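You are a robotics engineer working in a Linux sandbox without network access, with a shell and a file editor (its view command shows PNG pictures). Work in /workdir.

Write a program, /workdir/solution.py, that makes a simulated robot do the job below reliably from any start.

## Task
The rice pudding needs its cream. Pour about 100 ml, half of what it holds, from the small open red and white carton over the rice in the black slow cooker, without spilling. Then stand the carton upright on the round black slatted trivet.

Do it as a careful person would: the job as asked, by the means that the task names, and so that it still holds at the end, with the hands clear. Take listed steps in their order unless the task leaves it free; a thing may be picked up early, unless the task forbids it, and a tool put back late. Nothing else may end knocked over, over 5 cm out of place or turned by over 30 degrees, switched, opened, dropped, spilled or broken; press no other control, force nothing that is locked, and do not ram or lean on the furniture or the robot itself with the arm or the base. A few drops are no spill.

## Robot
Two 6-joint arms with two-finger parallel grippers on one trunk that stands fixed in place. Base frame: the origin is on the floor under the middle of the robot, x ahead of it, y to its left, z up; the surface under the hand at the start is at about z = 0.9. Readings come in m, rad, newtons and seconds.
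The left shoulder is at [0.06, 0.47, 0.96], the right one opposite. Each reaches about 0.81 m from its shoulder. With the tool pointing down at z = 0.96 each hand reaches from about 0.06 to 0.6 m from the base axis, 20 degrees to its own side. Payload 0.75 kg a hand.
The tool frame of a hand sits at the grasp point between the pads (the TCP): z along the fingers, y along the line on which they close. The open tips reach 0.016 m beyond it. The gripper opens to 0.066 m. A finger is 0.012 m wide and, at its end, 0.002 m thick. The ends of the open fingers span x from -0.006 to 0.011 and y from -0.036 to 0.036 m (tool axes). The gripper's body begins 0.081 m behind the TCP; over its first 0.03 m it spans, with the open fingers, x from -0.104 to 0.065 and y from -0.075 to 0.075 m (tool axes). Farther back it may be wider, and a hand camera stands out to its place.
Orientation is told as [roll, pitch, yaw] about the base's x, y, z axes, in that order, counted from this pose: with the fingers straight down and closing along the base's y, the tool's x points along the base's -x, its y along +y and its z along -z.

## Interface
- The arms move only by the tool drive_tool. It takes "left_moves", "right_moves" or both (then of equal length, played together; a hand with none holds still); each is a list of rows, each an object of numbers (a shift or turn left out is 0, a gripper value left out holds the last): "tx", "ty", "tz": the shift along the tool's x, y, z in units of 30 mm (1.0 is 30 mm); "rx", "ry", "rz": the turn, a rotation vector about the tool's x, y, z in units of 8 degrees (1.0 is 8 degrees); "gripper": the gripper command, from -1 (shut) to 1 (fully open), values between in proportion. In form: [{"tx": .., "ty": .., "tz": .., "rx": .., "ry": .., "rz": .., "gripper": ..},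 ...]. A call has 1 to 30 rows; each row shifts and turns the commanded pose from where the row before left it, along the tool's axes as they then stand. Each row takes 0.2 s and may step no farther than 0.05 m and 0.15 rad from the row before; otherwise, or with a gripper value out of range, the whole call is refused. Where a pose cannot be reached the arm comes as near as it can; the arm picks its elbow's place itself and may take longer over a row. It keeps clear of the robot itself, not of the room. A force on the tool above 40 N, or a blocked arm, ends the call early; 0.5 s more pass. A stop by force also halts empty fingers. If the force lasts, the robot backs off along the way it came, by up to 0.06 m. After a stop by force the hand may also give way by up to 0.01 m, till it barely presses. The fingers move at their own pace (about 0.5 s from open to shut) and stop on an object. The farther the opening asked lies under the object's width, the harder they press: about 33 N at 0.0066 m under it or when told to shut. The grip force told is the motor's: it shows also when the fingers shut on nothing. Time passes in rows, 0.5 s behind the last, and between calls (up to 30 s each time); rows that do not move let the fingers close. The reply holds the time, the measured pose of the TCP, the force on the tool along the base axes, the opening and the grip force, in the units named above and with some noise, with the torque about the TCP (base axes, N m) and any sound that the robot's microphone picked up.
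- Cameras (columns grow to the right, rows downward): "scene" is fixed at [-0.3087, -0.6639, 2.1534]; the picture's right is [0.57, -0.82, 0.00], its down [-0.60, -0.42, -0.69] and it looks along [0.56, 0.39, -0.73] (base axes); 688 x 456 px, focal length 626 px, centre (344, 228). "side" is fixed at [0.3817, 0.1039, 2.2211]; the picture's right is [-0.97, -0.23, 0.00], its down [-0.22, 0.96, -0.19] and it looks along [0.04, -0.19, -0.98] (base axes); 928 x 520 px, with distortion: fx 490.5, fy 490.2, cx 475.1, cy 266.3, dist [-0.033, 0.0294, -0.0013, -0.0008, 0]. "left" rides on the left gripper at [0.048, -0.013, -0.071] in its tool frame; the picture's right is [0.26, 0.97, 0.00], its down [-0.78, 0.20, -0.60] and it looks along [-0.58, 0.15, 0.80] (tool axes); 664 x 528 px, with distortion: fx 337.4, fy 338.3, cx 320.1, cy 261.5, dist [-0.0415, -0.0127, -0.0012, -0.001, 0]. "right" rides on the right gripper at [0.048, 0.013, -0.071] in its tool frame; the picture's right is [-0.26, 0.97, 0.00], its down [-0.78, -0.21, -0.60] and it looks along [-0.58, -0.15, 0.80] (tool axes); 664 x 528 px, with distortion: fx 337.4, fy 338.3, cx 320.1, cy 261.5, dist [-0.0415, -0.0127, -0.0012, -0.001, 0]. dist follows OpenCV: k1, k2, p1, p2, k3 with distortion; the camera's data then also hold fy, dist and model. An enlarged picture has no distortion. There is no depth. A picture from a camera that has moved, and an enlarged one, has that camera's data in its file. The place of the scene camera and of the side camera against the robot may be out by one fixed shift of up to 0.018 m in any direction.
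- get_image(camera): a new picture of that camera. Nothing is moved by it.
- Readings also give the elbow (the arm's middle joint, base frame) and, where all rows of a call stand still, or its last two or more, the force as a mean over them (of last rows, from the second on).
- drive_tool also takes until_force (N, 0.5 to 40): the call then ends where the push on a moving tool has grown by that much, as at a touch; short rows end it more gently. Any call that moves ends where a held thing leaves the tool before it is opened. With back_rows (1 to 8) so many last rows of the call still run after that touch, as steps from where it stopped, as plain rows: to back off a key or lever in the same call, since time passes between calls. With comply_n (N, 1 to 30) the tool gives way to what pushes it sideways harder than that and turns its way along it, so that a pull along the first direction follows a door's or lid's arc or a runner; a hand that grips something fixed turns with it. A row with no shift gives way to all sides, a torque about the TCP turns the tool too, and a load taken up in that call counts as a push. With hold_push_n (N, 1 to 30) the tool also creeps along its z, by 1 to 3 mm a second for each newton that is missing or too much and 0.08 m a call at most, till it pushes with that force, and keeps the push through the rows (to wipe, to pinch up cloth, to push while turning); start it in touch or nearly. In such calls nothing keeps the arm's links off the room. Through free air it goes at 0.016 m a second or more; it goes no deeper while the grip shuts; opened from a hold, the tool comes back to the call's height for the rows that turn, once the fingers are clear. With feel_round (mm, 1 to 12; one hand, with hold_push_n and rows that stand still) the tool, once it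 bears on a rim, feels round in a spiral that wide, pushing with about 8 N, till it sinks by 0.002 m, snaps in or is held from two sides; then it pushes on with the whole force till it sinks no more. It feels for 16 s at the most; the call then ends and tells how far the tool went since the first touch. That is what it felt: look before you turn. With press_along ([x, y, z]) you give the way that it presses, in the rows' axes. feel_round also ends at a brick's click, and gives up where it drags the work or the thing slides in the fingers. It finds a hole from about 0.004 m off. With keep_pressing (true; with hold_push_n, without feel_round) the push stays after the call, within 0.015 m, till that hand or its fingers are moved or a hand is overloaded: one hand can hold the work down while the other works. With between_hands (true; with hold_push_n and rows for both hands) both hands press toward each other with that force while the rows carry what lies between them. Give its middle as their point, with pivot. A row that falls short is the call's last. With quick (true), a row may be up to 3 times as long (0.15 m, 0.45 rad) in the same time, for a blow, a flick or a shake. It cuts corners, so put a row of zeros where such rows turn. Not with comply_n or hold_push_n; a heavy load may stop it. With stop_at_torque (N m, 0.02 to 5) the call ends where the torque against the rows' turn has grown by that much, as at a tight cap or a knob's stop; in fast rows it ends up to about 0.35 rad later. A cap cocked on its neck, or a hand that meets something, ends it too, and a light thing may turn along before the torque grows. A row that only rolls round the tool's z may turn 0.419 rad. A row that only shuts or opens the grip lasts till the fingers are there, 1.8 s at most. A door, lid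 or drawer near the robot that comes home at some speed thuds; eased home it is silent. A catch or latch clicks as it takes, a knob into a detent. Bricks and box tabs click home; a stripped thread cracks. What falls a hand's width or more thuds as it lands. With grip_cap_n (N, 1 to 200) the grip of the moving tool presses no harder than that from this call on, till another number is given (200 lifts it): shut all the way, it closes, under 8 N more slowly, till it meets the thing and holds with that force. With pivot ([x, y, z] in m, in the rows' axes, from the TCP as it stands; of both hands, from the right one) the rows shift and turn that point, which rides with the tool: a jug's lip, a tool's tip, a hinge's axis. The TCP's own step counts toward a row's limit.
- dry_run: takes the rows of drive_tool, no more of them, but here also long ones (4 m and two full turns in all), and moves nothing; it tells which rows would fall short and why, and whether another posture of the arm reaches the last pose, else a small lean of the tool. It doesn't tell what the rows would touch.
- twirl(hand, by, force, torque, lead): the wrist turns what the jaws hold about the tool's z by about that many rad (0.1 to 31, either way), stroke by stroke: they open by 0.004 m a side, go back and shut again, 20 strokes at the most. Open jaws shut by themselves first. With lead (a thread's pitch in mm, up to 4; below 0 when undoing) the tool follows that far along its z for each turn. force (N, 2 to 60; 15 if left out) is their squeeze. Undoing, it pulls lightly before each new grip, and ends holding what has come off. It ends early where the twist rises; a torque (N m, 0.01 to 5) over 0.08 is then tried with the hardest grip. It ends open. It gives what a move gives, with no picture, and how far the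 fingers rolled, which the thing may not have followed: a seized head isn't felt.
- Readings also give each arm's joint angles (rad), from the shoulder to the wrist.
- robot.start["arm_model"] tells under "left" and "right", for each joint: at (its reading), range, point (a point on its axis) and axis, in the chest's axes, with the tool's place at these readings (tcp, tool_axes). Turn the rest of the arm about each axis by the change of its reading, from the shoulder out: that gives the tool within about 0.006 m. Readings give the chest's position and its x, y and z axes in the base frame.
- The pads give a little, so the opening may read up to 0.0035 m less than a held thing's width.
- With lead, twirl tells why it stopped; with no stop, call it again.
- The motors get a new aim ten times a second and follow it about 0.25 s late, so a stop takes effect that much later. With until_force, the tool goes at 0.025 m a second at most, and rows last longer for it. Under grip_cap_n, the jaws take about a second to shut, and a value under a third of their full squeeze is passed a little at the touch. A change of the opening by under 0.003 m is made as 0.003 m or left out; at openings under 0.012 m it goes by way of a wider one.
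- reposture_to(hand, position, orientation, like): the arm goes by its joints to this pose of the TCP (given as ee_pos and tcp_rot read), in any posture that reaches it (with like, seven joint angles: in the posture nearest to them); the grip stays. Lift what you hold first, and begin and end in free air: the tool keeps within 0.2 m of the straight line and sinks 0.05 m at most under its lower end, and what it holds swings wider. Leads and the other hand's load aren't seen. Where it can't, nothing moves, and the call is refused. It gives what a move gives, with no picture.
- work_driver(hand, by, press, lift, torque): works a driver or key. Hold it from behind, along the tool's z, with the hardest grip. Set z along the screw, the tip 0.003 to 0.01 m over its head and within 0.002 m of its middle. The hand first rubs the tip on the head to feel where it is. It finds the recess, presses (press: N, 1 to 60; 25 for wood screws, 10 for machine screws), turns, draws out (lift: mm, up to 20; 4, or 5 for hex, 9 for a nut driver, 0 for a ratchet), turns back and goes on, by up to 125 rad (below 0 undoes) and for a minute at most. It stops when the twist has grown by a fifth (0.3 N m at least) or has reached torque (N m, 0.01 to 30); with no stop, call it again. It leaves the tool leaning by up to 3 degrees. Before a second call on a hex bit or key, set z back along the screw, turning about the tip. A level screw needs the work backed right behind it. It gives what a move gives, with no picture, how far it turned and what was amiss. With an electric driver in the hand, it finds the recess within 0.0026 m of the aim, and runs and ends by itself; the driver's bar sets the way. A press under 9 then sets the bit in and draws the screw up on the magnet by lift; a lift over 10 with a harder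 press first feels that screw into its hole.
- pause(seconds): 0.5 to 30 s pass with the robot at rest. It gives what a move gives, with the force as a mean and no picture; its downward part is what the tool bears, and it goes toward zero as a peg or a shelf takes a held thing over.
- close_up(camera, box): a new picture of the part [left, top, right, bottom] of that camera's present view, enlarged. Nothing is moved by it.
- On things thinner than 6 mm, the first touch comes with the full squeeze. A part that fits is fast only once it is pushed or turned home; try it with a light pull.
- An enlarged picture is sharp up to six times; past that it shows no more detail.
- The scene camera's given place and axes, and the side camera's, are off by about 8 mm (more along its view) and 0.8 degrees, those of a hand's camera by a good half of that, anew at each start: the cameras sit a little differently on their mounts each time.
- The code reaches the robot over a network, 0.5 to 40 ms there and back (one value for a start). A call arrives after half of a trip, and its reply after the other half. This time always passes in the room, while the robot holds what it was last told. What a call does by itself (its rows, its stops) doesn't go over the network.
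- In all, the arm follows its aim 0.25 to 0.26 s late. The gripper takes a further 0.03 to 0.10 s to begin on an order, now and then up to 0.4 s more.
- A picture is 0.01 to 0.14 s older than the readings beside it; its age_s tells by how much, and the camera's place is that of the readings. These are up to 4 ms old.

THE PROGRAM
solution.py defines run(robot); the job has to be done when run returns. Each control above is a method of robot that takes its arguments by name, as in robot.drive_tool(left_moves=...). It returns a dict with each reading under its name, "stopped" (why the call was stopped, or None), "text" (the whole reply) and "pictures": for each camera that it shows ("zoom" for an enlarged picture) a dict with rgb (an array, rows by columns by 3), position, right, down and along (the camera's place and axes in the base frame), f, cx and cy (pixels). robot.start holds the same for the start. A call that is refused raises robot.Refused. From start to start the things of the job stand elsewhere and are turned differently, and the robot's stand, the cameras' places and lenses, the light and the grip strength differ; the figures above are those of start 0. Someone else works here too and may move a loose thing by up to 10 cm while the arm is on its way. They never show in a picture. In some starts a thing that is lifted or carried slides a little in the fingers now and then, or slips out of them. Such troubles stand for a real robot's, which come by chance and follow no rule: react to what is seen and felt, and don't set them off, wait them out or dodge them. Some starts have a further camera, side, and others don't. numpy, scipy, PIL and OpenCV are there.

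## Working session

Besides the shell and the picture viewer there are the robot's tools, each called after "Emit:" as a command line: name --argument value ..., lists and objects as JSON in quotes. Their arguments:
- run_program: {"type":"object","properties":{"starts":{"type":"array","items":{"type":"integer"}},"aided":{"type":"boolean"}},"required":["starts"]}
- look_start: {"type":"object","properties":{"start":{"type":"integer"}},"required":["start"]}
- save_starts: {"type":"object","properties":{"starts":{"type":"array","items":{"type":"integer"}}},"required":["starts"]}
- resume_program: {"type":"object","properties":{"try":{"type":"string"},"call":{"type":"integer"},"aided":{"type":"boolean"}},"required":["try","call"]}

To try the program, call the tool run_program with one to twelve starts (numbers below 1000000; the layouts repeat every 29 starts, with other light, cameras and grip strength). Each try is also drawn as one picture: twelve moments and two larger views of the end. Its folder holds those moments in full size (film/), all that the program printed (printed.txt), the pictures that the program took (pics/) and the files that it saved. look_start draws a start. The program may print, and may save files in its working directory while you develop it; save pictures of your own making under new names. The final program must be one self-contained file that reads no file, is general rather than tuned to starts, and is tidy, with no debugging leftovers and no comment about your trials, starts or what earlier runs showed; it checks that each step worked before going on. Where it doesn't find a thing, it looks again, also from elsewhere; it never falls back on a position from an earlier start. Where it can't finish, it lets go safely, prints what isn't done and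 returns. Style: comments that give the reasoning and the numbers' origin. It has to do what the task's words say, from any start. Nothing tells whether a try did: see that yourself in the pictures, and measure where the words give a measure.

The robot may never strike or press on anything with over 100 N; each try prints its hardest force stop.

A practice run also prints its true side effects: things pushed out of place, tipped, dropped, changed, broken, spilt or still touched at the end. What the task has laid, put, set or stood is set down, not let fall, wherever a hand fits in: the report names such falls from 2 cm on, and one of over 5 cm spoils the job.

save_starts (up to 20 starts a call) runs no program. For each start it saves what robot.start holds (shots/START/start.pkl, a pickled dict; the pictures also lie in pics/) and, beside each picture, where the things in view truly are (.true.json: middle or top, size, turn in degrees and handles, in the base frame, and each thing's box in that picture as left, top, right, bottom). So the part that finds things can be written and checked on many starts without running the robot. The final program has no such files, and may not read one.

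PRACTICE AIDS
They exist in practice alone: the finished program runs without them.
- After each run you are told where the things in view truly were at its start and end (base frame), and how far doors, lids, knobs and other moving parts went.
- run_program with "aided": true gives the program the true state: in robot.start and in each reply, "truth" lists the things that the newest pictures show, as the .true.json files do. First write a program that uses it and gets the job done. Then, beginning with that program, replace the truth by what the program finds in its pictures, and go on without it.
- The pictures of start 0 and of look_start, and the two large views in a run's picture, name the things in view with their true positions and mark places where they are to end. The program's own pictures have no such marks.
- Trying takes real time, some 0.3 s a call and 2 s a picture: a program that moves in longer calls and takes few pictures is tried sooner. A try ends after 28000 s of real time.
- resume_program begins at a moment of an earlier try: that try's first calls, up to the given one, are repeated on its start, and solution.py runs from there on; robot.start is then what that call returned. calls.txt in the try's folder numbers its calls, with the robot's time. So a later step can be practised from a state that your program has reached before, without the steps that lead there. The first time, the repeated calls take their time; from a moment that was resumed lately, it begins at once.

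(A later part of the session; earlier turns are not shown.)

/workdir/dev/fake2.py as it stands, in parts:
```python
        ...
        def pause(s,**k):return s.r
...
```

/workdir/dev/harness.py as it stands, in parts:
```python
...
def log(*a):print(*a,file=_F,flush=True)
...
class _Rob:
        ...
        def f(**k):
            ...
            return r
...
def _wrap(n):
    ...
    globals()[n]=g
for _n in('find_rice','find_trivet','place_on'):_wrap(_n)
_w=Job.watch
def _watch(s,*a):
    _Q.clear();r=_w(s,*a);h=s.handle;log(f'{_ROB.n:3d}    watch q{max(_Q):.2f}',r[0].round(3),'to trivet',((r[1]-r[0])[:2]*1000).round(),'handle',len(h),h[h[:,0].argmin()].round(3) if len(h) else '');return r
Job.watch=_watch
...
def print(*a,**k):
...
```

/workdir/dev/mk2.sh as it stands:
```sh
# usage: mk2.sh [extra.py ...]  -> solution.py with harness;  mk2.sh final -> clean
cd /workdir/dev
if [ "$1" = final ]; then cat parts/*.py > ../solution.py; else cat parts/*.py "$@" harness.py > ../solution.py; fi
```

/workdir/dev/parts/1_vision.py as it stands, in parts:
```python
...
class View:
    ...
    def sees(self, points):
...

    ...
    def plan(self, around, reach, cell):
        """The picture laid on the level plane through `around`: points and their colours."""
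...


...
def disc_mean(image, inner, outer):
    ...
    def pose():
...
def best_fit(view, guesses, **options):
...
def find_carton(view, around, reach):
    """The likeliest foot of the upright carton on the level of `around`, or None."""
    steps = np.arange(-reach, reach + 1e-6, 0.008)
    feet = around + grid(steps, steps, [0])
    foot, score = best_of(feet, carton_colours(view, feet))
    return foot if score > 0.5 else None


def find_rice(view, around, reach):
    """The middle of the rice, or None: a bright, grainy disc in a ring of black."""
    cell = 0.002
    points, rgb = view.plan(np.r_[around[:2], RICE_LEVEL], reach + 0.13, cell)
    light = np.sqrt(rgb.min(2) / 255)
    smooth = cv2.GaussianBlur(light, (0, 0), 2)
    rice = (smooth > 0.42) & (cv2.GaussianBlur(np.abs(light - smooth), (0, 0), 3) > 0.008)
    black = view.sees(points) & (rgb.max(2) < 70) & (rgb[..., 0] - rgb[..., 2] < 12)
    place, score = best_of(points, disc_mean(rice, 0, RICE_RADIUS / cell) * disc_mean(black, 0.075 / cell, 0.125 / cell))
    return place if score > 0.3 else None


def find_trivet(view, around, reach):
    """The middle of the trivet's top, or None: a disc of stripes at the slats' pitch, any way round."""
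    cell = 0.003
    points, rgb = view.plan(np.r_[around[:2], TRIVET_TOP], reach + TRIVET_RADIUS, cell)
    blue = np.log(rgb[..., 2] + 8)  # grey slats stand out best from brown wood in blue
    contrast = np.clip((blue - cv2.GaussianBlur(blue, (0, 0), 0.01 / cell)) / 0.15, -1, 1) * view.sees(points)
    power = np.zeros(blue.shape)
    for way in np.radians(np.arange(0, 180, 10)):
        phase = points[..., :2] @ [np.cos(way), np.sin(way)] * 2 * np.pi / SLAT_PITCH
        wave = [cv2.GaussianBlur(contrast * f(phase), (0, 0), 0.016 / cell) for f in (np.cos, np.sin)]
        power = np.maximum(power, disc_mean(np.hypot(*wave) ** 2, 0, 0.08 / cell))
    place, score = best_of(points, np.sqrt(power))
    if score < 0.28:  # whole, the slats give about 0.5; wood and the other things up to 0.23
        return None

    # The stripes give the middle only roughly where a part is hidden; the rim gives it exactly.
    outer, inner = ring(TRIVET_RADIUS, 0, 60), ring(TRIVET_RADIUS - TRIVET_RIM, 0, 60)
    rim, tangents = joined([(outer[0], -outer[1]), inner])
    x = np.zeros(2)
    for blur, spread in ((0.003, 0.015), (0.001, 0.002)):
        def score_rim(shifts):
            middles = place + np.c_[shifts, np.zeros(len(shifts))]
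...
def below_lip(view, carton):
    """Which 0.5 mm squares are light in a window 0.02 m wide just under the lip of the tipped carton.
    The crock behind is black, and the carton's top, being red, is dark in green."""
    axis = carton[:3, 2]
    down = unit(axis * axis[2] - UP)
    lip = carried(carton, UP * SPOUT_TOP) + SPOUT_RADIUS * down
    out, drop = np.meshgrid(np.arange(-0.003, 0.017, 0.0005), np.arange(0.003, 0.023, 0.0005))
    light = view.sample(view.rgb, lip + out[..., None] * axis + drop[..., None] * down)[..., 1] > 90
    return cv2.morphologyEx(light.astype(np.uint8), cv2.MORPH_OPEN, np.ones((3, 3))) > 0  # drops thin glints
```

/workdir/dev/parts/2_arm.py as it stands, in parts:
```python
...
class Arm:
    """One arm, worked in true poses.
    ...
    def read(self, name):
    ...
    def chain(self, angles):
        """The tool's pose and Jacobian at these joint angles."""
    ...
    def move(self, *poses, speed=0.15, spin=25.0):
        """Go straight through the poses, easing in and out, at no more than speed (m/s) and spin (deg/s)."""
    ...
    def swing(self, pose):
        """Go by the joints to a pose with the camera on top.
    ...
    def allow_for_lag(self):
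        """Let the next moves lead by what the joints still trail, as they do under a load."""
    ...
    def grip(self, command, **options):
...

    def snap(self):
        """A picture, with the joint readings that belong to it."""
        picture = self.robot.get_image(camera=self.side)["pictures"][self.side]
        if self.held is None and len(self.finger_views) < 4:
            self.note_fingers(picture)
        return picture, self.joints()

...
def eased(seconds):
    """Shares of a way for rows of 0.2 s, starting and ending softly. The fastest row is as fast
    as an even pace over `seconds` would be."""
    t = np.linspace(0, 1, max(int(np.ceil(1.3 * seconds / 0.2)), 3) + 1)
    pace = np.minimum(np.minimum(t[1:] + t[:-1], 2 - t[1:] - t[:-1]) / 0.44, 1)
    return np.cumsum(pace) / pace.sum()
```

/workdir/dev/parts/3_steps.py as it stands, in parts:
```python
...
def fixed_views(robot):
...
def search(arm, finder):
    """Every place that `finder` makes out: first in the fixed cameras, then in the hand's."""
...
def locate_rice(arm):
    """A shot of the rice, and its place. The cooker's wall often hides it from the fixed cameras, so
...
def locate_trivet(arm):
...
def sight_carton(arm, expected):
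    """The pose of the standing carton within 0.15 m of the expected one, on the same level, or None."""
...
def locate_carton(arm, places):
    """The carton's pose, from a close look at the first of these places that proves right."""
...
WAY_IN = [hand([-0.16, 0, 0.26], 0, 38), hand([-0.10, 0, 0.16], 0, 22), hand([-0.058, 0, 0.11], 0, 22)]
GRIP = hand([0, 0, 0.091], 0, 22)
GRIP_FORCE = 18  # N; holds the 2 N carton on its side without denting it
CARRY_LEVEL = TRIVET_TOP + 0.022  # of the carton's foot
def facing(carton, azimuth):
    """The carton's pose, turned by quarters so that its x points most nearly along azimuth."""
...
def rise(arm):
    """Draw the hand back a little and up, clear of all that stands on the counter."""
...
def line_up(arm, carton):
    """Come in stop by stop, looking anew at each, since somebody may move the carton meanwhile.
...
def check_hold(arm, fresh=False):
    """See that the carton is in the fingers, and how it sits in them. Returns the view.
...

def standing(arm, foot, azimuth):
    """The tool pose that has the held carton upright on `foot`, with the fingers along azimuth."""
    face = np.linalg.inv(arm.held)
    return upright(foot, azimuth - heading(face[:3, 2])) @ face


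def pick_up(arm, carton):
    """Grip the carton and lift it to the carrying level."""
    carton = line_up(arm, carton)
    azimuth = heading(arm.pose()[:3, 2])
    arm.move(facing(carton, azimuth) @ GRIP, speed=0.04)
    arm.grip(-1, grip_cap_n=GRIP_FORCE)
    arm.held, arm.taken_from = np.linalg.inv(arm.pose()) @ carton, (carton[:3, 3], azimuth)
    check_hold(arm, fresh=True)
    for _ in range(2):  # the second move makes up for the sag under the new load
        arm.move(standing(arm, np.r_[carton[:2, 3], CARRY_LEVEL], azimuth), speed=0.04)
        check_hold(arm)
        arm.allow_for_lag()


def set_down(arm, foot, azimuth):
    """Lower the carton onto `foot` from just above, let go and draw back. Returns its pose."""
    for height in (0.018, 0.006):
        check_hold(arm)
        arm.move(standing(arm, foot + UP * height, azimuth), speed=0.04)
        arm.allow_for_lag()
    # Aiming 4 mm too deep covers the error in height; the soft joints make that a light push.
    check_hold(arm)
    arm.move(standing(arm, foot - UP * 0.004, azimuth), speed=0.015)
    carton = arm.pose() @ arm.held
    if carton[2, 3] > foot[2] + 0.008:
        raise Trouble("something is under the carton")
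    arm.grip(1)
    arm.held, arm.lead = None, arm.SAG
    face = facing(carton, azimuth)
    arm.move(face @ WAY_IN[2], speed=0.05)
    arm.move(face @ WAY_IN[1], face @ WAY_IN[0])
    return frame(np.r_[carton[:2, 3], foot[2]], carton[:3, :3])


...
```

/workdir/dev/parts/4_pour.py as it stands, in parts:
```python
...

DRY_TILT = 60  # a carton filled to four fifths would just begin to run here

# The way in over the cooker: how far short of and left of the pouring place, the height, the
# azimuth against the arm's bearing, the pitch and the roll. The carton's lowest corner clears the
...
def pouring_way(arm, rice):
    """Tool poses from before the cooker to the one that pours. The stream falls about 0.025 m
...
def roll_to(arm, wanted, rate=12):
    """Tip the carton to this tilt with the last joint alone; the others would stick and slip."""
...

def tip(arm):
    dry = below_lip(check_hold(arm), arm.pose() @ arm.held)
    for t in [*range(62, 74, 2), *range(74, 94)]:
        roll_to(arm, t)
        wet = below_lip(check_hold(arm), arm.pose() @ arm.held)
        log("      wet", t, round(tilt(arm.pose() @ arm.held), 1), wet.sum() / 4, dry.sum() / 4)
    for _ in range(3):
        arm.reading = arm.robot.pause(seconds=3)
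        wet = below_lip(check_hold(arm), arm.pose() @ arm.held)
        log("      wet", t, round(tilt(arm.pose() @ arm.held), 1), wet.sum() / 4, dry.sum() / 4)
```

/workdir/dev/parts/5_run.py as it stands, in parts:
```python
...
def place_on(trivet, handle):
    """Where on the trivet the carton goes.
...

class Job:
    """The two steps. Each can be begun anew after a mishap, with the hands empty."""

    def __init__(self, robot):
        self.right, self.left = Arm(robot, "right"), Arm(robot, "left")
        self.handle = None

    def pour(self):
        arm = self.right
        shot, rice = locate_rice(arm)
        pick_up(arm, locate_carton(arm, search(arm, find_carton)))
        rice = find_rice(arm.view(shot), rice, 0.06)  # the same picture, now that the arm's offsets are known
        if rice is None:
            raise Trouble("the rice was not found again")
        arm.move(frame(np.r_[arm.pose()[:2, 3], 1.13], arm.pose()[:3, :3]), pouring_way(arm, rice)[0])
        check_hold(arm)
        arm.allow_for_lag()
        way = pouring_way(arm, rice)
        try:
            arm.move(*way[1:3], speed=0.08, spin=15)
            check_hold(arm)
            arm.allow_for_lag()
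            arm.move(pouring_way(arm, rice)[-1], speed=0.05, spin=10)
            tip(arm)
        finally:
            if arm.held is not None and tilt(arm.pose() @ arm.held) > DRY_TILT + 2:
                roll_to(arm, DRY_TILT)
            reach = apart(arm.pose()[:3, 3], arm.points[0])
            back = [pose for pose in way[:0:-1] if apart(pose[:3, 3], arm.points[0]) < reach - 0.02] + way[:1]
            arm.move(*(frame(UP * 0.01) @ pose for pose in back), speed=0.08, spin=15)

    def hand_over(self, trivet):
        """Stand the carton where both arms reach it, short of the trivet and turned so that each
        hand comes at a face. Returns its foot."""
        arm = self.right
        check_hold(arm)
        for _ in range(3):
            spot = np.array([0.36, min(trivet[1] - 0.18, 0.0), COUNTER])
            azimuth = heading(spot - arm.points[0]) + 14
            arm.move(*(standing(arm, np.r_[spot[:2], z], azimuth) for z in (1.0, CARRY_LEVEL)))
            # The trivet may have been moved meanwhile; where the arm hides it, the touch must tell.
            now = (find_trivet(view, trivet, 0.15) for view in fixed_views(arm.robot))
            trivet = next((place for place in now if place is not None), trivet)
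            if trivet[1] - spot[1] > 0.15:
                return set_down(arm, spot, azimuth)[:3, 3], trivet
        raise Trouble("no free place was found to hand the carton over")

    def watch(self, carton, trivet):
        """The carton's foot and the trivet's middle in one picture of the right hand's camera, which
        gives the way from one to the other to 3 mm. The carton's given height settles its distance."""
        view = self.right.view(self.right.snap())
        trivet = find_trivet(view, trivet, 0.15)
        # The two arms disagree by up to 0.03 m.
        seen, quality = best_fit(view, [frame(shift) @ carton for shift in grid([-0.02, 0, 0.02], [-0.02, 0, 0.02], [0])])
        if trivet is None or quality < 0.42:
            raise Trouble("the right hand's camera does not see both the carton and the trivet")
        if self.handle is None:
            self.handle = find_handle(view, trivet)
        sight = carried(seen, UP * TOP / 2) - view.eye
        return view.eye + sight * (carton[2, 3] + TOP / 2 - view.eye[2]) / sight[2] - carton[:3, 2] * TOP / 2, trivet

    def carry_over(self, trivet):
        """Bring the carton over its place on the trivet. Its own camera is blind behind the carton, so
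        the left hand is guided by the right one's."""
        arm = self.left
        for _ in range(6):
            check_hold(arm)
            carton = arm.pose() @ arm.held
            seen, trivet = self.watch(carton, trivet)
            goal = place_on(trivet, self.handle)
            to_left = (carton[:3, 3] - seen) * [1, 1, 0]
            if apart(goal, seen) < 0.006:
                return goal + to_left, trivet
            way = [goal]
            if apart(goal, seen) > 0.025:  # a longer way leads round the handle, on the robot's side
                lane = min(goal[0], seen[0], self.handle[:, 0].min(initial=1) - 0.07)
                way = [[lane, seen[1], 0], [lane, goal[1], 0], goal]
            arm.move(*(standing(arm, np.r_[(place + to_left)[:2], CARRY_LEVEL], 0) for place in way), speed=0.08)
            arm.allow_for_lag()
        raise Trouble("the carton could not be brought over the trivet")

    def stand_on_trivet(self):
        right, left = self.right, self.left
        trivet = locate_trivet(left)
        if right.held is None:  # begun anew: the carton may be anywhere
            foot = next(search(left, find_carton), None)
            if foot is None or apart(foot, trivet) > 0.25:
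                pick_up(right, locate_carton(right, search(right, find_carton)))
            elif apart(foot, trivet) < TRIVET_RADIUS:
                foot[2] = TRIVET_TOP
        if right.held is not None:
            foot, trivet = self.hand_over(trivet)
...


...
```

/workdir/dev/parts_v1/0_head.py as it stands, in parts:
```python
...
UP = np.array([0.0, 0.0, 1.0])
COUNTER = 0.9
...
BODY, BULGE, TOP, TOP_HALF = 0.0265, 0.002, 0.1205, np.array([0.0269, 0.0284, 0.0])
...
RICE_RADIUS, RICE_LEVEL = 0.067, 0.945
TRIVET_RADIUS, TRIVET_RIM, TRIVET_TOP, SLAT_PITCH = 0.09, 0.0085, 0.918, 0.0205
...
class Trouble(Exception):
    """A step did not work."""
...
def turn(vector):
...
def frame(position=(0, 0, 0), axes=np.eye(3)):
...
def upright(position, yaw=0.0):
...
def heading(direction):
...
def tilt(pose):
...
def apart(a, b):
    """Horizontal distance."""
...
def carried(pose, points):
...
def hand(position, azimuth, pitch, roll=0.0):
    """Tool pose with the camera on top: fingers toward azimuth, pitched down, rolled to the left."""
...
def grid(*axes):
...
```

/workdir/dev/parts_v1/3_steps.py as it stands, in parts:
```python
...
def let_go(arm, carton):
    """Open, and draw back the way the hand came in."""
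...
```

View /workdir/dev/a.png

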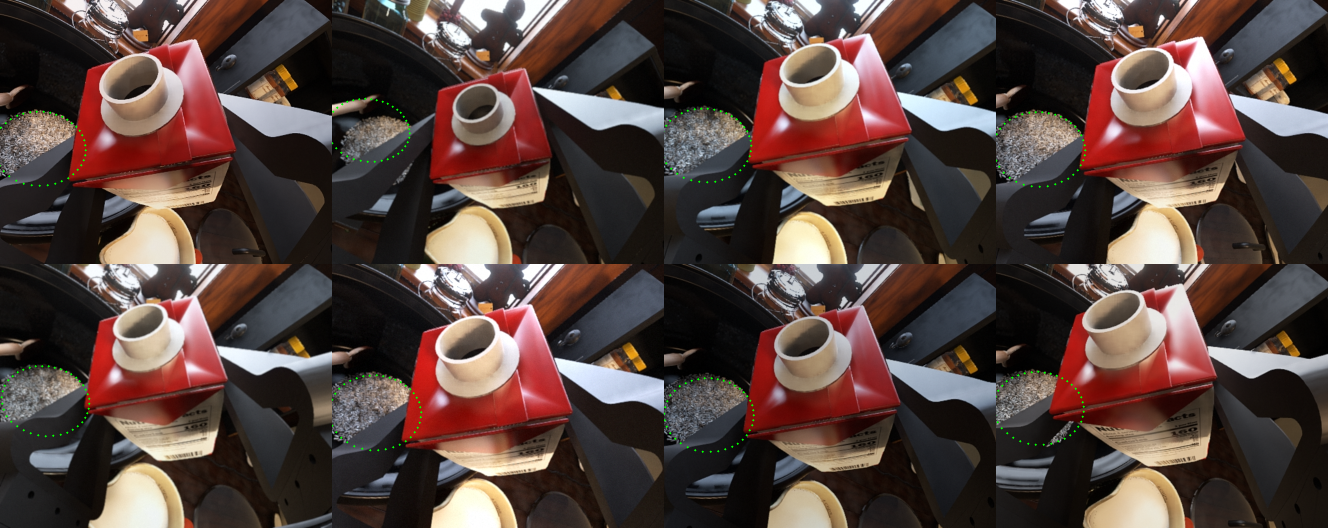

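```bash
cd /workdir/dev; cp -r parts parts_v2; python3 - <<'E'
import re
def sub(f,a,b):
    p='parts/'+f;s=open(p).read();assert s.count(a)==1,(f,a,s.count(a));open(p,'w').write(s.replace(a,b))
# ---- vision
sub('1_vision.py','''def find_rice(view, around, reach):
    """The middle of the rice, or None: a bright, grainy disc in a ring of black."""
    cell = 0.002
    points, rgb = view.plan(np.r_[around[:2], RICE_LEVEL], reach + 0.13, cell)
    light = np.sqrt(rgb.min(2) / 255)
    smooth = cv2.GaussianBlur(light, (0, 0), 2)
    rice = (smooth > 0.42) & (cv2.GaussianBlur(np.abs(light - smooth), (0, 0), 3) > 0.008)
    black = view.sees(points) & (rgb.max(2) < 70) & (rgb[..., 0] - rgb[..., 2] < 12)
    place, score = best_of(points, disc_mean(rice, 0, RICE_RADIUS / cell) * disc_mean(black, 0.075 / cell, 0.125 / cell))
    return place if score > 0.3 else None


def find_trivet(view, around, reach):
    """The middle of the trivet's top, or None: a disc of stripes at the slats' pitch, any way round."""
''','''def like_rice(rgb):
    """Where a plan of 2 mm cells is bright and grainy."""
    light = np.sqrt(rgb.min(2) / 255)
    smooth = cv2.GaussianBlur(light, (0, 0), 2)
    return (smooth > 0.42) & (cv2.GaussianBlur(np.abs(light - smooth), (0, 0), 3) > 0.008)


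def find_rice(view, around, reach):
    """The middle of the rice, or None: a bright, grainy disc in a ring of black."""
    cell = 0.002
    points, rgb = view.plan(np.r_[around[:2], RICE_LEVEL], reach + 0.13, cell)
    black = view.sees(points) & (rgb.max(2) < 70) & (rgb[..., 0] - rgb[..., 2] < 12)
    place, score = best_of(points, disc_mean(like_rice(rgb), 0, RICE_RADIUS / cell)
                           * disc_mean(black, 0.075 / cell, 0.125 / cell))
    return place if score > 0.3 else None  # the rice gives 0.5 or more


def rice_share(view, middle):
    """How much of the rice's disc round this middle shows rice."""
    points, rgb = view.plan(middle, RICE_RADIUS, 0.002)
    return like_rice(rgb)[apart(points, middle) < RICE_RADIUS].mean()


def find_trivet(view, around, reach, least=0.28):
    """The middle of the trivet's top, or None: a disc of stripes at the slats' pitch, any way round.
    Seen whole, the slats score about 0.5; wood and the other things up to 0.23."""
''')
sub('1_vision.py','''    if score < 0.28:  # whole, the slats give about 0.5; wood and the other things up to 0.23
''','''    if score < least:
''')
sub('1_vision.py','''else None




def find_handle''','''else None


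def find_handle''')
sub('1_vision.py','np.arange(-0.003, 0.017, 0.0005), np.arange(0.003, 0.023, 0.0005)','np.arange(-0.013, 0.009, 0.0005), np.arange(0.007, 0.027, 0.0005)')
sub('1_vision.py','in a window 0.02 m wide just under','in a window some 0.02 m wide just under')
sub('2_arm.py','''    return np.cumsum(pace) / pace.sum()


''','''    return np.cumsum(pace) / pace.sum()
''')
sub('2_arm.py','''    def snap(self):''','''    def let_go(self):
        self.grip(1)
        self.held, self.lead = None, self.SAG

    def snap(self):''')
# ---- steps
s=open('parts/3_steps.py').read()
s=s[:s.index('def standing(')]+'''def check_grip(arm):
    """As check_hold, but the grip must also still be good to go on with. Slid down by 15 mm, the
    carton hangs by the top 15 mm of its walls, and its first drops would land on a finger."""
    view = check_hold(arm)
    slide = np.linalg.inv(arm.held) @ np.linalg.inv(GRIP)
    if carried(slide, GRIP[:3, 3])[2] - GRIP[2, 3] > 0.015 or tilt(slide) > 15:
        raise Trouble(f"the carton has slid in the {arm.side} hand")
    return view


def standing(arm, foot, azimuth):
    """The tool pose that has the held carton upright on `foot`, with the fingers along azimuth.

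    Pitched less than 14 degrees, the gripper's bracket would come within 10 mm of the counter.
    Should the carton have turned that far in the fingers, it leans by the rest and rights itself.
    """
    face = np.linalg.inv(arm.held)
    face = upright(0, -heading(face[:3, 2])) @ face
    lean = max(np.radians(14) + np.arcsin(face[2, 2]), 0)
    return upright(foot, azimuth) @ frame(0, turn([0, lean, 0])) @ face


def pick_up(arm, carton):
    """Grip the carton and lift it to the carrying level."""
    carton = line_up(arm, carton)
    azimuth = heading(arm.pose()[:3, 2])
    arm.move(facing(carton, azimuth) @ GRIP, speed=0.04)
    arm.grip(-1, grip_cap_n=GRIP_FORCE)
    arm.held, arm.taken_from = np.linalg.inv(arm.pose()) @ facing(carton, azimuth), (carton[:3, 3], azimuth)
    check_hold(arm, fresh=True)
    for _ in range(2):  # the second move makes up for the sag under the new load
        arm.move(standing(arm, np.r_[carton[:2, 3], CARRY_LEVEL], azimuth), speed=0.04)
        check_grip(arm)
        arm.allow_for_lag()


def set_down(arm, foot, azimuth):
    """Lower the carton onto `foot` from just above, let go and draw back. Returns its pose."""
    check_hold(arm)
    for height in (0.018, 0.006):
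        if (arm.pose() @ arm.held)[2, 3] > foot[2] + height:
            arm.move(standing(arm, foot + UP * height, azimuth), speed=0.04)
            arm.allow_for_lag()
            check_hold(arm)
    # Aiming 4 mm too deep covers the error in height; the soft joints make that a light push.
    arm.move(standing(arm, foot - UP * 0.004, azimuth), speed=0.015)
    carton = arm.pose() @ arm.held
    if carton[2, 3] > foot[2] + 0.008:
        raise Trouble("something is under the carton")
    arm.let_go()
    carton = upright(np.r_[carton[:2, 3], foot[2]], heading(carton[:3, 0]))
    arm.move(carton @ WAY_IN[2], speed=0.05)
    arm.move(carton @ WAY_IN[1], carton @ WAY_IN[0])
    return carton


def make_safe(arm):
    """Stand a held carton back where it came from, and leave the hand open and up in free air."""
    if arm.held is None:
        if arm.read("grip_width") < 0.06:
            arm.let_go()
        return rise(arm)
    foot, azimuth = arm.taken_from
    check_hold(arm)
    if apart((arm.pose() @ arm.held)[:3, 3], foot) > 0.02:
        # First up and toward the robot: the taller things all stand further back.
        clear = frame([-0.04, 0, 0.025]) @ arm.pose()
        level = max((clear @ arm.held)[2, 3], CARRY_LEVEL)
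        arm.move(clear, *(standing(arm, np.r_[foot[:2], z], azimuth) for z in (level, CARRY_LEVEL)), speed=0.08)
    set_down(arm, foot, azimuth)
'''
open('parts/3_steps.py','w').write(s)
# ---- pour
s=open('parts/4_pour.py').read()
s=s[:s.index('def tip(')]+'''def tip_till_it_runs(arm):
    """The tilt at which the cream begins to run, which depends on how full the carton is.

    Single drops cover up to 14 mm2 under the lip and a stream 30 or more. Only what was dark in the
    last dry picture counts, so nothing light behind the crock's rim can pass for cream.
    """
    roll_to(arm, 72, rate=5)  # with 200 ml it runs at 82
    dry, began = below_lip(check_hold(arm), arm.pose() @ arm.held), None
    for angle in range(73, 96):  # by 95, less than 100 ml can stay in
        roll_to(arm, angle)
        light = below_lip(check_hold(arm), arm.pose() @ arm.held)
        if (light & ~dry).sum() * 0.5 ** 2 < 20:
            dry, began = light, None
        elif began is None:
            began = angle
        else:
            return began
    raise Trouble("no cream was seen to run")


def tip_on(arm, end):
    """Go on to this tilt at about a degree a second, which keeps the stream thin, and let it run dry."""
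    now = tilt(arm.pose() @ arm.held)
    for angle in np.linspace(now, end, int(abs(end - now)) + 2)[1:]:
        roll_to(arm, angle)
        check_hold(arm)
    for _ in range(3):  # the stream dies down in 6 to 9 s
        arm.reading = arm.robot.pause(seconds=3)
        check_hold(arm)
        roll_to(arm, end)  # in case the carton has slid
'''
s=s.replace('''DRY_TILT = 60  # a carton filled to four fifths would just begin to run here
''','''DRY_TILT = 60  # a carton filled to four fifths would just begin to run here
PORTION = 11.0  # degrees from the first stream to 100 ml
''')
open('parts/4_pour.py','w').write(s)
# ---- job
s=open('parts/5_run.py').read()
s=s[:s.index('class Job:')]+'''class Job:
    """The two steps. Each can be begun anew after a mishap, with the hands empty."""

    def __init__(self, robot):
        self.right, self.left = Arm(robot, "right"), Arm(robot, "left")
        # A tilt leaves the same rest in the carton however often it is reached, so a pour that is
        # begun anew goes to the first one's tilt and lets out no second portion.
        self.last_tilt, self.poured = None, False
        self.trivet = self.handle = None
        # Where the right hand watches from: x, and how far right of the trivet. Each try takes the next.
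        self.lookouts = itertools.cycle([(0.4, 0.33), (0.46, 0.31), (0.35, 0.35)])

    def pour(self):
        arm = self.right
        if self.poured:
            return
        shot, rice = locate_rice(arm)
        pick_up(arm, locate_carton(arm, search(arm, find_carton)))
        rice = find_rice(arm.view(shot), rice, 0.06)  # the same picture, now that the arm's offsets are known
        if rice is None:
            raise Trouble("the rice was not found again")
        arm.move(frame(np.r_[arm.pose()[:2, 3], 1.13], arm.pose()[:3, :3]), pouring_way(arm, rice)[0])
        check_grip(arm)
        arm.allow_for_lag()
        way = pouring_way(arm, rice)
        try:
            arm.move(*way[1:3], speed=0.08, spin=15)
            if rice_share(check_hold(arm), rice) < 0.12:  # the carton and a finger hide about half of it
                raise Trouble("the rice is not under the spout")
            arm.allow_for_lag()
            arm.move(pouring_way(arm, rice)[-1], speed=0.05, spin=10)
            if self.last_tilt is None:
                self.last_tilt = tip_till_it_runs(arm) + PORTION
            tip_on(arm, self.last_tilt)
            self.poured = True
        finally:
            if arm.held is not None and tilt(arm.pose() @ arm.held) > DRY_TILT + 2:
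                roll_to(arm, DRY_TILT)
            reach = apart(arm.pose()[:3, 3], arm.points[0])
            back = [pose for pose in way[:0:-1] if apart(pose[:3, 3], arm.points[0]) < reach - 0.02] + way[:1]
            arm.move(*(frame(UP * 0.01) @ pose for pose in back), speed=0.08, spin=15)

    def hand_over(self):
        """Stand the carton where both arms reach it, short of the trivet and turned so that each
        hand comes at a face. Returns its foot."""
        arm = self.right
        for _ in range(3):
            check_hold(arm)
            spot = np.array([0.36, min(self.trivet[1] - 0.18, 0.0), COUNTER])
            azimuth = heading(spot - arm.points[0]) + 14
            arm.move(*(standing(arm, np.r_[spot[:2], z], azimuth) for z in (1.0, CARRY_LEVEL)))
            # The trivet may have been moved meanwhile; where the arm hides it, the touch must tell.
            now = (find_trivet(view, self.trivet, 0.15) for view in fixed_views(arm.robot))
            self.trivet = next((place for place in now if place is not None), self.trivet)
            if self.trivet[1] - spot[1] > 0.15:
                return set_down(arm, spot, azimuth)[:3, 3]
        raise Trouble("no free place was found to hand the carton over")

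    def take_lookout(self):
        """Post the right hand where it sees the trivet and the handle, before the left one hides them."""
        x, aside = next(self.lookouts)
        lookout = np.array([x, min(self.trivet[1] - aside, -0.13), 1.23])
        self.right.swing(hand(lookout, heading(self.trivet - lookout) - 6, 28, 15))
        view = self.right.view(self.right.snap())
        self.trivet = find_trivet(view, self.trivet, 0.15)
        if self.trivet is None:
            raise Trouble("the right hand's camera does not see the trivet")
        self.handle = find_handle(view, self.trivet)

    def watch(self, carton):
        """The carton's foot as the right hand's camera sees it, and whether that saw the trivet as well.
        One picture gives the way between them to 3 mm. The carton's given height settles its distance."""
        view = self.right.view(self.right.snap())
        trivet = find_trivet(view, self.trivet, 0.15)
        if trivet is None:  # half hidden, it still counts if its rim is just where it was
            trivet = find_trivet(view, self.trivet, 0.0, least=0.12)
            trivet = trivet if trivet is not None and apart(trivet, self.trivet) < 0.008 else None
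        if trivet is not None:
            self.trivet = trivet
        # The two arms disagree by up to 0.03 m.
        seen, quality = best_fit(view, [frame(shift) @ carton for shift in grid([-0.02, 0, 0.02], [-0.02, 0, 0.02], [0])])
        if quality < 0.42:
            raise Trouble("the right hand's camera does not see the carton")
        sight = carried(seen, UP * TOP / 2) - view.eye
        middle = view.eye + sight * (carton[2, 3] + TOP / 2 - view.eye[2]) / sight[2]
        return middle - carton[:3, 2] * TOP / 2, trivet is not None

    def carry_over(self):
        """Bring the carton over its place on the trivet, and return that place. Its own camera is blind
        behind the carton, so the left hand is guided by the right one's."""
        arm = self.left
        for _ in range(6):
            check_hold(arm)
            carton = arm.pose() @ arm.held
            seen, trivet_seen = self.watch(carton)
            goal = place_on(self.trivet, self.handle)
            to_left = (carton[:3, 3] - seen) * [1, 1, 0]
            if trivet_seen and apart(goal, seen) < 0.006:
                return goal + to_left
            way = [goal]
            if apart(goal, seen) > 0.025:  # a longer way leads round the handle, on the robot's side
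                lane = min(goal[0], seen[0], self.handle[:, 0].min(initial=1) - 0.07)
                way = [[lane, seen[1], 0], [lane, goal[1], 0], goal]
            arm.move(*(standing(arm, np.r_[(place + to_left)[:2], CARRY_LEVEL], 0) for place in way), speed=0.08)
            arm.allow_for_lag()
        raise Trouble("the carton could not be brought over the trivet")

    def stand_on_trivet(self):
        right, left = self.right, self.left
        self.trivet = locate_trivet(left)
        if right.held is None:  # begun anew: the carton may be anywhere
            foot = next(search(left, find_carton), None)
            if foot is None or apart(foot, self.trivet) > 0.25:
                pick_up(right, locate_carton(right, search(right, find_carton)))
            elif apart(foot, self.trivet) < TRIVET_RADIUS:
                foot[2] = TRIVET_TOP
        if right.held is not None:
            foot = self.hand_over()
        self.take_lookout()
        pick_up(left, locate_carton(left, itertools.chain([foot], search(left, find_carton))))
        carton = sight_carton(left, set_down(left, self.carry_over(), 0))
        if carton is None or tilt(carton) > 3.5:  # a tipped trivet leans by 8 degrees
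            raise Trouble("the carton does not stand upright")
        foot, trivet_seen = self.watch(carton)
        if not trivet_seen or apart(foot, self.trivet) > 0.055:  # its foot would reach the rim
            raise Trouble("the carton was not seen standing well on the trivet")


def attempt(action, doing, robot):
    try:
        action()
        return True
    except (Trouble, robot.Refused) as trouble:
        print(f"While {doing}: {trouble}.")
        return False


def run(robot):
    job = Job(robot)
    steps = [(job.pour, "pouring the cream"), (job.stand_on_trivet, "standing the carton on the trivet")]

    def clear_hands():
        make_safe(job.left)
        make_safe(job.right)

    for _ in range(8):  # the two steps, and six more tries
        if attempt(*steps[0], robot):
            steps.pop(0)
            if not steps:
                return print("Done.")
        elif not any(attempt(clear_hands, "clearing the hands", robot) for _ in range(4)):
            break
    attempt(clear_hands, "clearing the hands", robot)
    print("Not done: " + " and ".join(name for _, name in steps) + ".")
'''
open('parts/5_run.py','w').write(s)
# ---- harness
h=open('harness.py').read()
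h=h.replace("for _n in('find_rice','find_trivet','place_on'):_wrap(_n)","""for _n in('find_rice','rice_share','place_on','tip_till_it_runs'):_wrap(_n)
_bl=below_lip
def below_lip(*a):
    r=_bl(*a);log('       wet',r.sum()/4);return r
_bo=best_of;_SC=[]
def best_of(*a):
    r=_bo(*a);_SC.append(r[1]);return r
_ft=find_trivet
def find_trivet(*a,**k):
    r=_ft(*a,**k);log('       find_trivet %.2f'%_SC[-1],None if r is None else r.round(3));return r""")
h=h.replace("((r[1]-r[0])[:2]*1000).round()","((s.trivet-r[0])[:2]*1000).round(),r[1]")
open('harness.py','w').write(h)
E
cat fake2.py; sh mk2.sh; python3 -c "import sys;sys.path.insert(0,'/workdir');import solution"
```

```text
"kinematic dry run: ideal arm, finders replaced by truth; prints clearance to a rough obstacle model"
import sys;sys.path.insert(0,'/workdir')
from common import *
import solution as S
from solution import *
def dry(n,verbose,shift=(0,0)):
    st,T=load(n);C=np.array(T['heavy cream carton']['centre'])*[1,1,0]+[0,0,.9];K=np.array(T['stoneware crock']['centre']);Tv=np.array(T['trivet']['centre'])*[1,1,0]+[0,0,.918];yc=C[1]
    W=dict(carton=upright(C+[*shift,0]));worst={};elb=[9,9];arms={}
    def line(a,b,r):return np.c_[np.linspace(a,b,25),np.full(25,r)]
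    def circ(c,rx,ry,z,r):a=np.linspace(0,6.28,120);return np.c_[c[0]+rx*np.cos(a),c[1]+ry*np.sin(a),np.full(120,z),np.full(120,r)]
    O=dict(rim=np.vstack([circ(K,.138-d,.195-d,1.08,.005) for d in(0,.012,.025)]),spoon=line([.58,K[1]+.07,1.145],[.8,K[1]+.06,.95],.009),jug=circ([.62,K[1]-.206],.055,.055,1.082,.005),jar=circ([.594,K[1]+.12],.04,.04,1.058,.005),
      shaker=line([.566,yc-.044,.9],[.566,yc-.044,.955],.018),bowl=circ([.611,yc+.076],.118,.118,1.04,.006),handle=line([.415,yc+.231,1.05],[.5,yc+.16,1.05],.011),lid=circ([.33,yc-.2],.008,.008,.906,.005),trivet=np.vstack([circ(Tv,r,r,.914,.004) for r in(.086,.06,.03)]))
    body=np.vstack([grid([-.04,0,.04],np.linspace(-.075,.075,7),[-.081,-.11]),grid([-.104,-.07,.065],[-.022,.022],[-.081,-.11]),grid([-.006,.011],[-.036,.036],[.016,-.02]),grid([-.04,.04],[-.04,.04],[-.15,-.2,-.24])])
    box=grid([-.028,0,.028],[-.028,0,.028],np.linspace(0,.12,6))
    class R:
        start=st;Refused=Exception
        def get_image(s,camera):return st
        def pause(s,**k):return s.r
        def drive_tool(s,**k):
            for h in('left','right'):
                for w in k.get(h+'_moves',[]):
                    assert np.linalg.norm([w.get(x,0) for x in('tx','ty','tz')])*.03<.05 and np.linalg.norm([w.get(x,0) for x in('rx','ry','rz')])*np.radians(8)<.15,w
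            return s.r
    rob=R();rob.r={k:(np.array(v) if 'joint angles' in k else v) for k,v in st.items()};rob.r['stopped']=None;rob.r['left_grip_width']=rob.r['right_grip_width']=.054
    def drive(a,path,**k):
        arms[a.side]=a;_d0(a,path,**k);a.reading[a.side+'_joint angles'][a.JOINTS]=path[-1];m={}
        for q in path:
            P=a.chain(q)[0];pts=carried(P,body);m['counter']=min(m.get('counter',9),pts[:,2].min()-.9)
            if a.held is None and W.get('free',1):O['carton']=np.c_[carried(W['carton'],box),np.zeros(len(box))]
            else:O.pop('carton',None)
            if a.held is not None:W['carton']=P@a.held
            for nm,o in O.items():
                pp=pts if a.held is None or nm=='trivet' else np.vstack([pts,carried(P@a.held,box)])
                m[nm]=min(m.get(nm,9),(np.linalg.norm(pp[:,None]-o[:,:3],axis=2)-o[:,3]).min())
            i=a.side=='left';elb[i]=min(elb[i],q[2]);m['j7']=min(m.get('j7',9),(3.05-abs(q[5]))/10)
        for k,v in m.items():worst[k]=min(worst.get(k,9),v)
        if verbose:print(a.side[0],len(path),a.pose()[:3,3].round(3),path[-1].round(2),'elb',round(min(q[2] for q in path),2),{k:round(v*1000) for k,v in m.items() if v<.04})
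    S.Arm.drive=drive;S.Arm.note_fingers=lambda *a:0
    S.find_rice=lambda *a:K*[1,1,0]+[.01,-.025,.945];S.find_trivet=lambda *a:Tv;S.find_carton=lambda *a:W['carton'][:3,3]
    S.sight_carton=lambda *a:upright(W['carton'][:3,3],heading(W['carton'][:3,0]));S.check_hold=lambda a,**k:a.view(a.snap())
    for k,v in HOOK.items():setattr(S,k,v(W))
    S.log=lambda *a:0;S.find_handle=lambda *a:np.repeat(O['handle'][:,:3]-[.011,0,0],5,0);S.best_fit=lambda *a:(W['carton'],.6);S.print=lambda *a:print(n,*a) if a[0]!='Done.' else 0;S.Job.watch=getattr(S,'_w',S.Job.watch)
    (S._run if hasattr(S,'_run') else S.run)(rob)
    print(n,'yc',yc,'elbow',np.round(elb,2),{k:round(v*1000) for k,v in worst.items() if v<.04})
_d0=getattr(S,'_drive',S.Arm.drive);HOOK={}
if __name__=='__main__':
    for n in map(int,sys.argv[1:]):dry(n,len(sys.argv)==2)
```

```bash
cd /workdir/dev; cat > ed.py <<'E'
def sub(f,a,b):
    p='/workdir/dev/'+('parts/' if f[0].isdigit() else '')+f;s=open(p).read();assert s.count(a)==1,(f,a,s.count(a));open(p,'w').write(s.replace(a,b))
E
python3 - <<'E'
from ed import sub
sub('3_steps.py','np.linalg.inv(arm.pose()) @ facing(carton, azimuth), (carton','np.linalg.inv(arm.pose()) @ carton, (carton')
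sub('3_steps.py','''    view = check_hold(arm)
    slide = np.linalg.inv(arm.held) @ np.linalg.inv(GRIP)
    if carried(slide, GRIP[:3, 3])[2] - GRIP[2, 3] > 0.015 or tilt(slide) > 15:
        raise Trouble(f"the carton has slid in the {arm.side} hand")
    return view
''','''    check_hold(arm)
    slide = np.linalg.inv(arm.held) - GRIP
    if np.linalg.norm(slide[:3, 3]) > 0.015 or abs(slide[2, 2]) > np.radians(15):
        raise Trouble(f"the carton has slid in the {arm.side} hand")
''')
sub('3_steps.py','''    arm.move(carton @ WAY_IN[2], speed=0.05)
    arm.move(carton @ WAY_IN[1], carton @ WAY_IN[0])
''','''    face = facing(carton, azimuth)
    arm.move(face @ WAY_IN[2], speed=0.05)
    arm.move(face @ WAY_IN[1], face @ WAY_IN[0])
''')
sub('fake2.py',"S.log=lambda *a:0;","S.log=lambda *a:0;S.tip_till_it_runs=lambda a:88;S.rice_share=lambda *a:1;S.find_trivet=lambda *a,**k:Tv;")
E
sh mk2.sh final; python3 fake2.py $(seq 0 28)
```

```text
0 yc -0.05 elbow [1.03 1.43] {'counter': 21, 'rim': 24, 'jug': 32, 'handle': 22, 'trivet': 35, 'carton': 8}
1 yc 0.0 elbow [0.97 1.41] {'counter': 21, 'rim': 24, 'jug': 32, 'handle': 23, 'lid': 39, 'trivet': 33, 'carton': 8}
2 yc -0.15 elbow [1.08 1.41] {'counter': 21, 'rim': 24, 'jug': 35, 'trivet': 28, 'carton': 8}
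3 yc -0.05 elbow [1.03 1.4 ] {'counter': 21, 'rim': 24, 'jug': 32, 'handle': 22, 'carton': 8}
4 yc -0.05 elbow [1.03 1.43] {'counter': 21, 'rim': 24, 'jug': 32, 'trivet': 28, 'carton': 8}
5 yc -0.05 elbow [1.03 1.16] {'counter': 21, 'rim': 24, 'jug': 32, 'handle': 23, 'trivet': 31, 'carton': 8}
6 yc -0.1 elbow [1.06 0.85] {'counter': 21, 'rim': 24, 'jug': 33, 'handle': 32, 'trivet': 28, 'carton': 8}
7 yc -0.1 elbow [1.07 1.4 ] {'counter': 21, 'rim': 24, 'jug': 33, 'trivet': 28, 'carton': 8}
8 yc -0.05 elbow [1.03 1.43] {'counter': 21, 'rim': 24, 'jug': 32, 'handle': 21, 'trivet': 34, 'carton': 8}
9 yc 0.0 elbow [0.97 1.42] {'counter': 21, 'rim': 24, 'jug': 32, 'handle': 25, 'lid': 39, 'trivet': 28, 'carton': 8}
10 yc -0.05 elbow [1.03 1.3 ] {'counter': 21, 'rim': 24, 'jug': 32, 'handle': 27, 'trivet': 28, 'carton': 8}
11 yc 0.0 elbow [0.97 1.41] {'counter': 21, 'rim': 24, 'jug': 32, 'handle': 22, 'lid': 39, 'trivet': 28, 'carton': 8}
12 yc -0.15 elbow [1.08 1.34] {'counter': 21, 'rim': 24, 'jug': 35, 'trivet': 28, 'carton': 8}
13 yc -0.05 elbow [1.03 0.92] {'counter': 21, 'rim': 24, 'jug': 32, 'lid': 30, 'trivet': 28, 'carton': 8}
14 yc -0.05 elbow [1.03 1.42] {'counter': 21, 'rim': 24, 'jug': 32, 'trivet': 28, 'carton': 8}
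15 yc -0.05 elbow [1.03 1.43] {'counter': 21, 'rim': 24, 'jug': 32, 'handle': 22, 'trivet': 31, 'carton': 8}
16 yc -0.05 elbow [1.03 1.43] {'counter': 21, 'rim': 24, 'jug': 32, 'handle': 29, 'trivet': 28, 'carton': 8}
17 yc -0.05 elbow [1.03 1.1 ] {'counter': 21, 'rim': 24, 'jug': 32, 'handle': 23, 'trivet': 29, 'carton': 8}
18 yc -0.05 elbow [1.03 1.4 ] {'counter': 21, 'rim': 24, 'jug': 32, 'handle': 22, 'carton': 8}
19 yc -0.1 elbow [1.07 1.27] {'counter': 21, 'rim': 24, 'jug': 33, 'handle': 22, 'trivet': 31, 'carton': 8}
20 yc -0.15 elbow [1.08 1.32] {'counter': 21, 'rim': 24, 'jug': 35, 'trivet': 28, 'carton': 8}
21 yc -0.05 elbow [1.03 1.42] {'counter': 21, 'rim': 24, 'jug': 32, 'handle': 34, 'trivet': 28, 'carton': 8}
22 yc -0.05 elbow [1.03 1.42] {'counter': 21, 'rim': 24, 'jug': 32, 'handle': 25, 'trivet': 28, 'carton': 8}
23 yc -0.05 elbow [1.03 1.09] {'counter': 21, 'rim': 24, 'jug': 32, 'handle': 34, 'trivet': 28, 'carton': 8}
24 yc -0.05 elbow [1.03 1.43] {'counter': 21, 'rim': 24, 'jug': 32, 'handle': 22, 'trivet': 38, 'carton': 8}
25 yc -0.05 elbow [1.03 0.96] {'counter': 21, 'rim': 24, 'jug': 32, 'handle': 26, 'lid': 32, 'trivet': 28, 'carton': 8}
26 yc -0.1 elbow [1.07 1.41] {'counter': 21, 'rim': 24, 'jug': 33, 'trivet': 28, 'carton': 8}
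27 yc -0.05 elbow [1.03 1.2 ] {'counter': 21, 'rim': 24, 'jug': 32, 'handle': 22, 'trivet': 35, 'carton': 8}
28 yc -0.1 elbow [1.07 1.43] {'counter': 21, 'rim': 24, 'jug': 33, 'handle': 20, 'trivet': 28, 'carton': 8}
```

```bash
cd /workdir/dev; cat > dump.py <<'E'


def _dump(self):
    arm = self.right
    arm.move(frame(np.r_[arm.pose()[:2, 3], 1.15], arm.pose()[:3, :3]), hand([0.48, -0.25, 1.13], 15, 12, 60))
    for t in (80, 100, 130, 155):
        roll_to(arm, t, rate=6)
    arm.reading = arm.robot.pause(seconds=20)
    roll_to(arm, 60)
Job.stand_on_trivet = _dump
E
cat > nopour.py <<'E'


def _np(self):
    pick_up(self.right, locate_carton(self.right, search(self.right, find_carton)))
Job.pour = _np
E
sh mk2.sh dump.py
```

```text
(no output)
```

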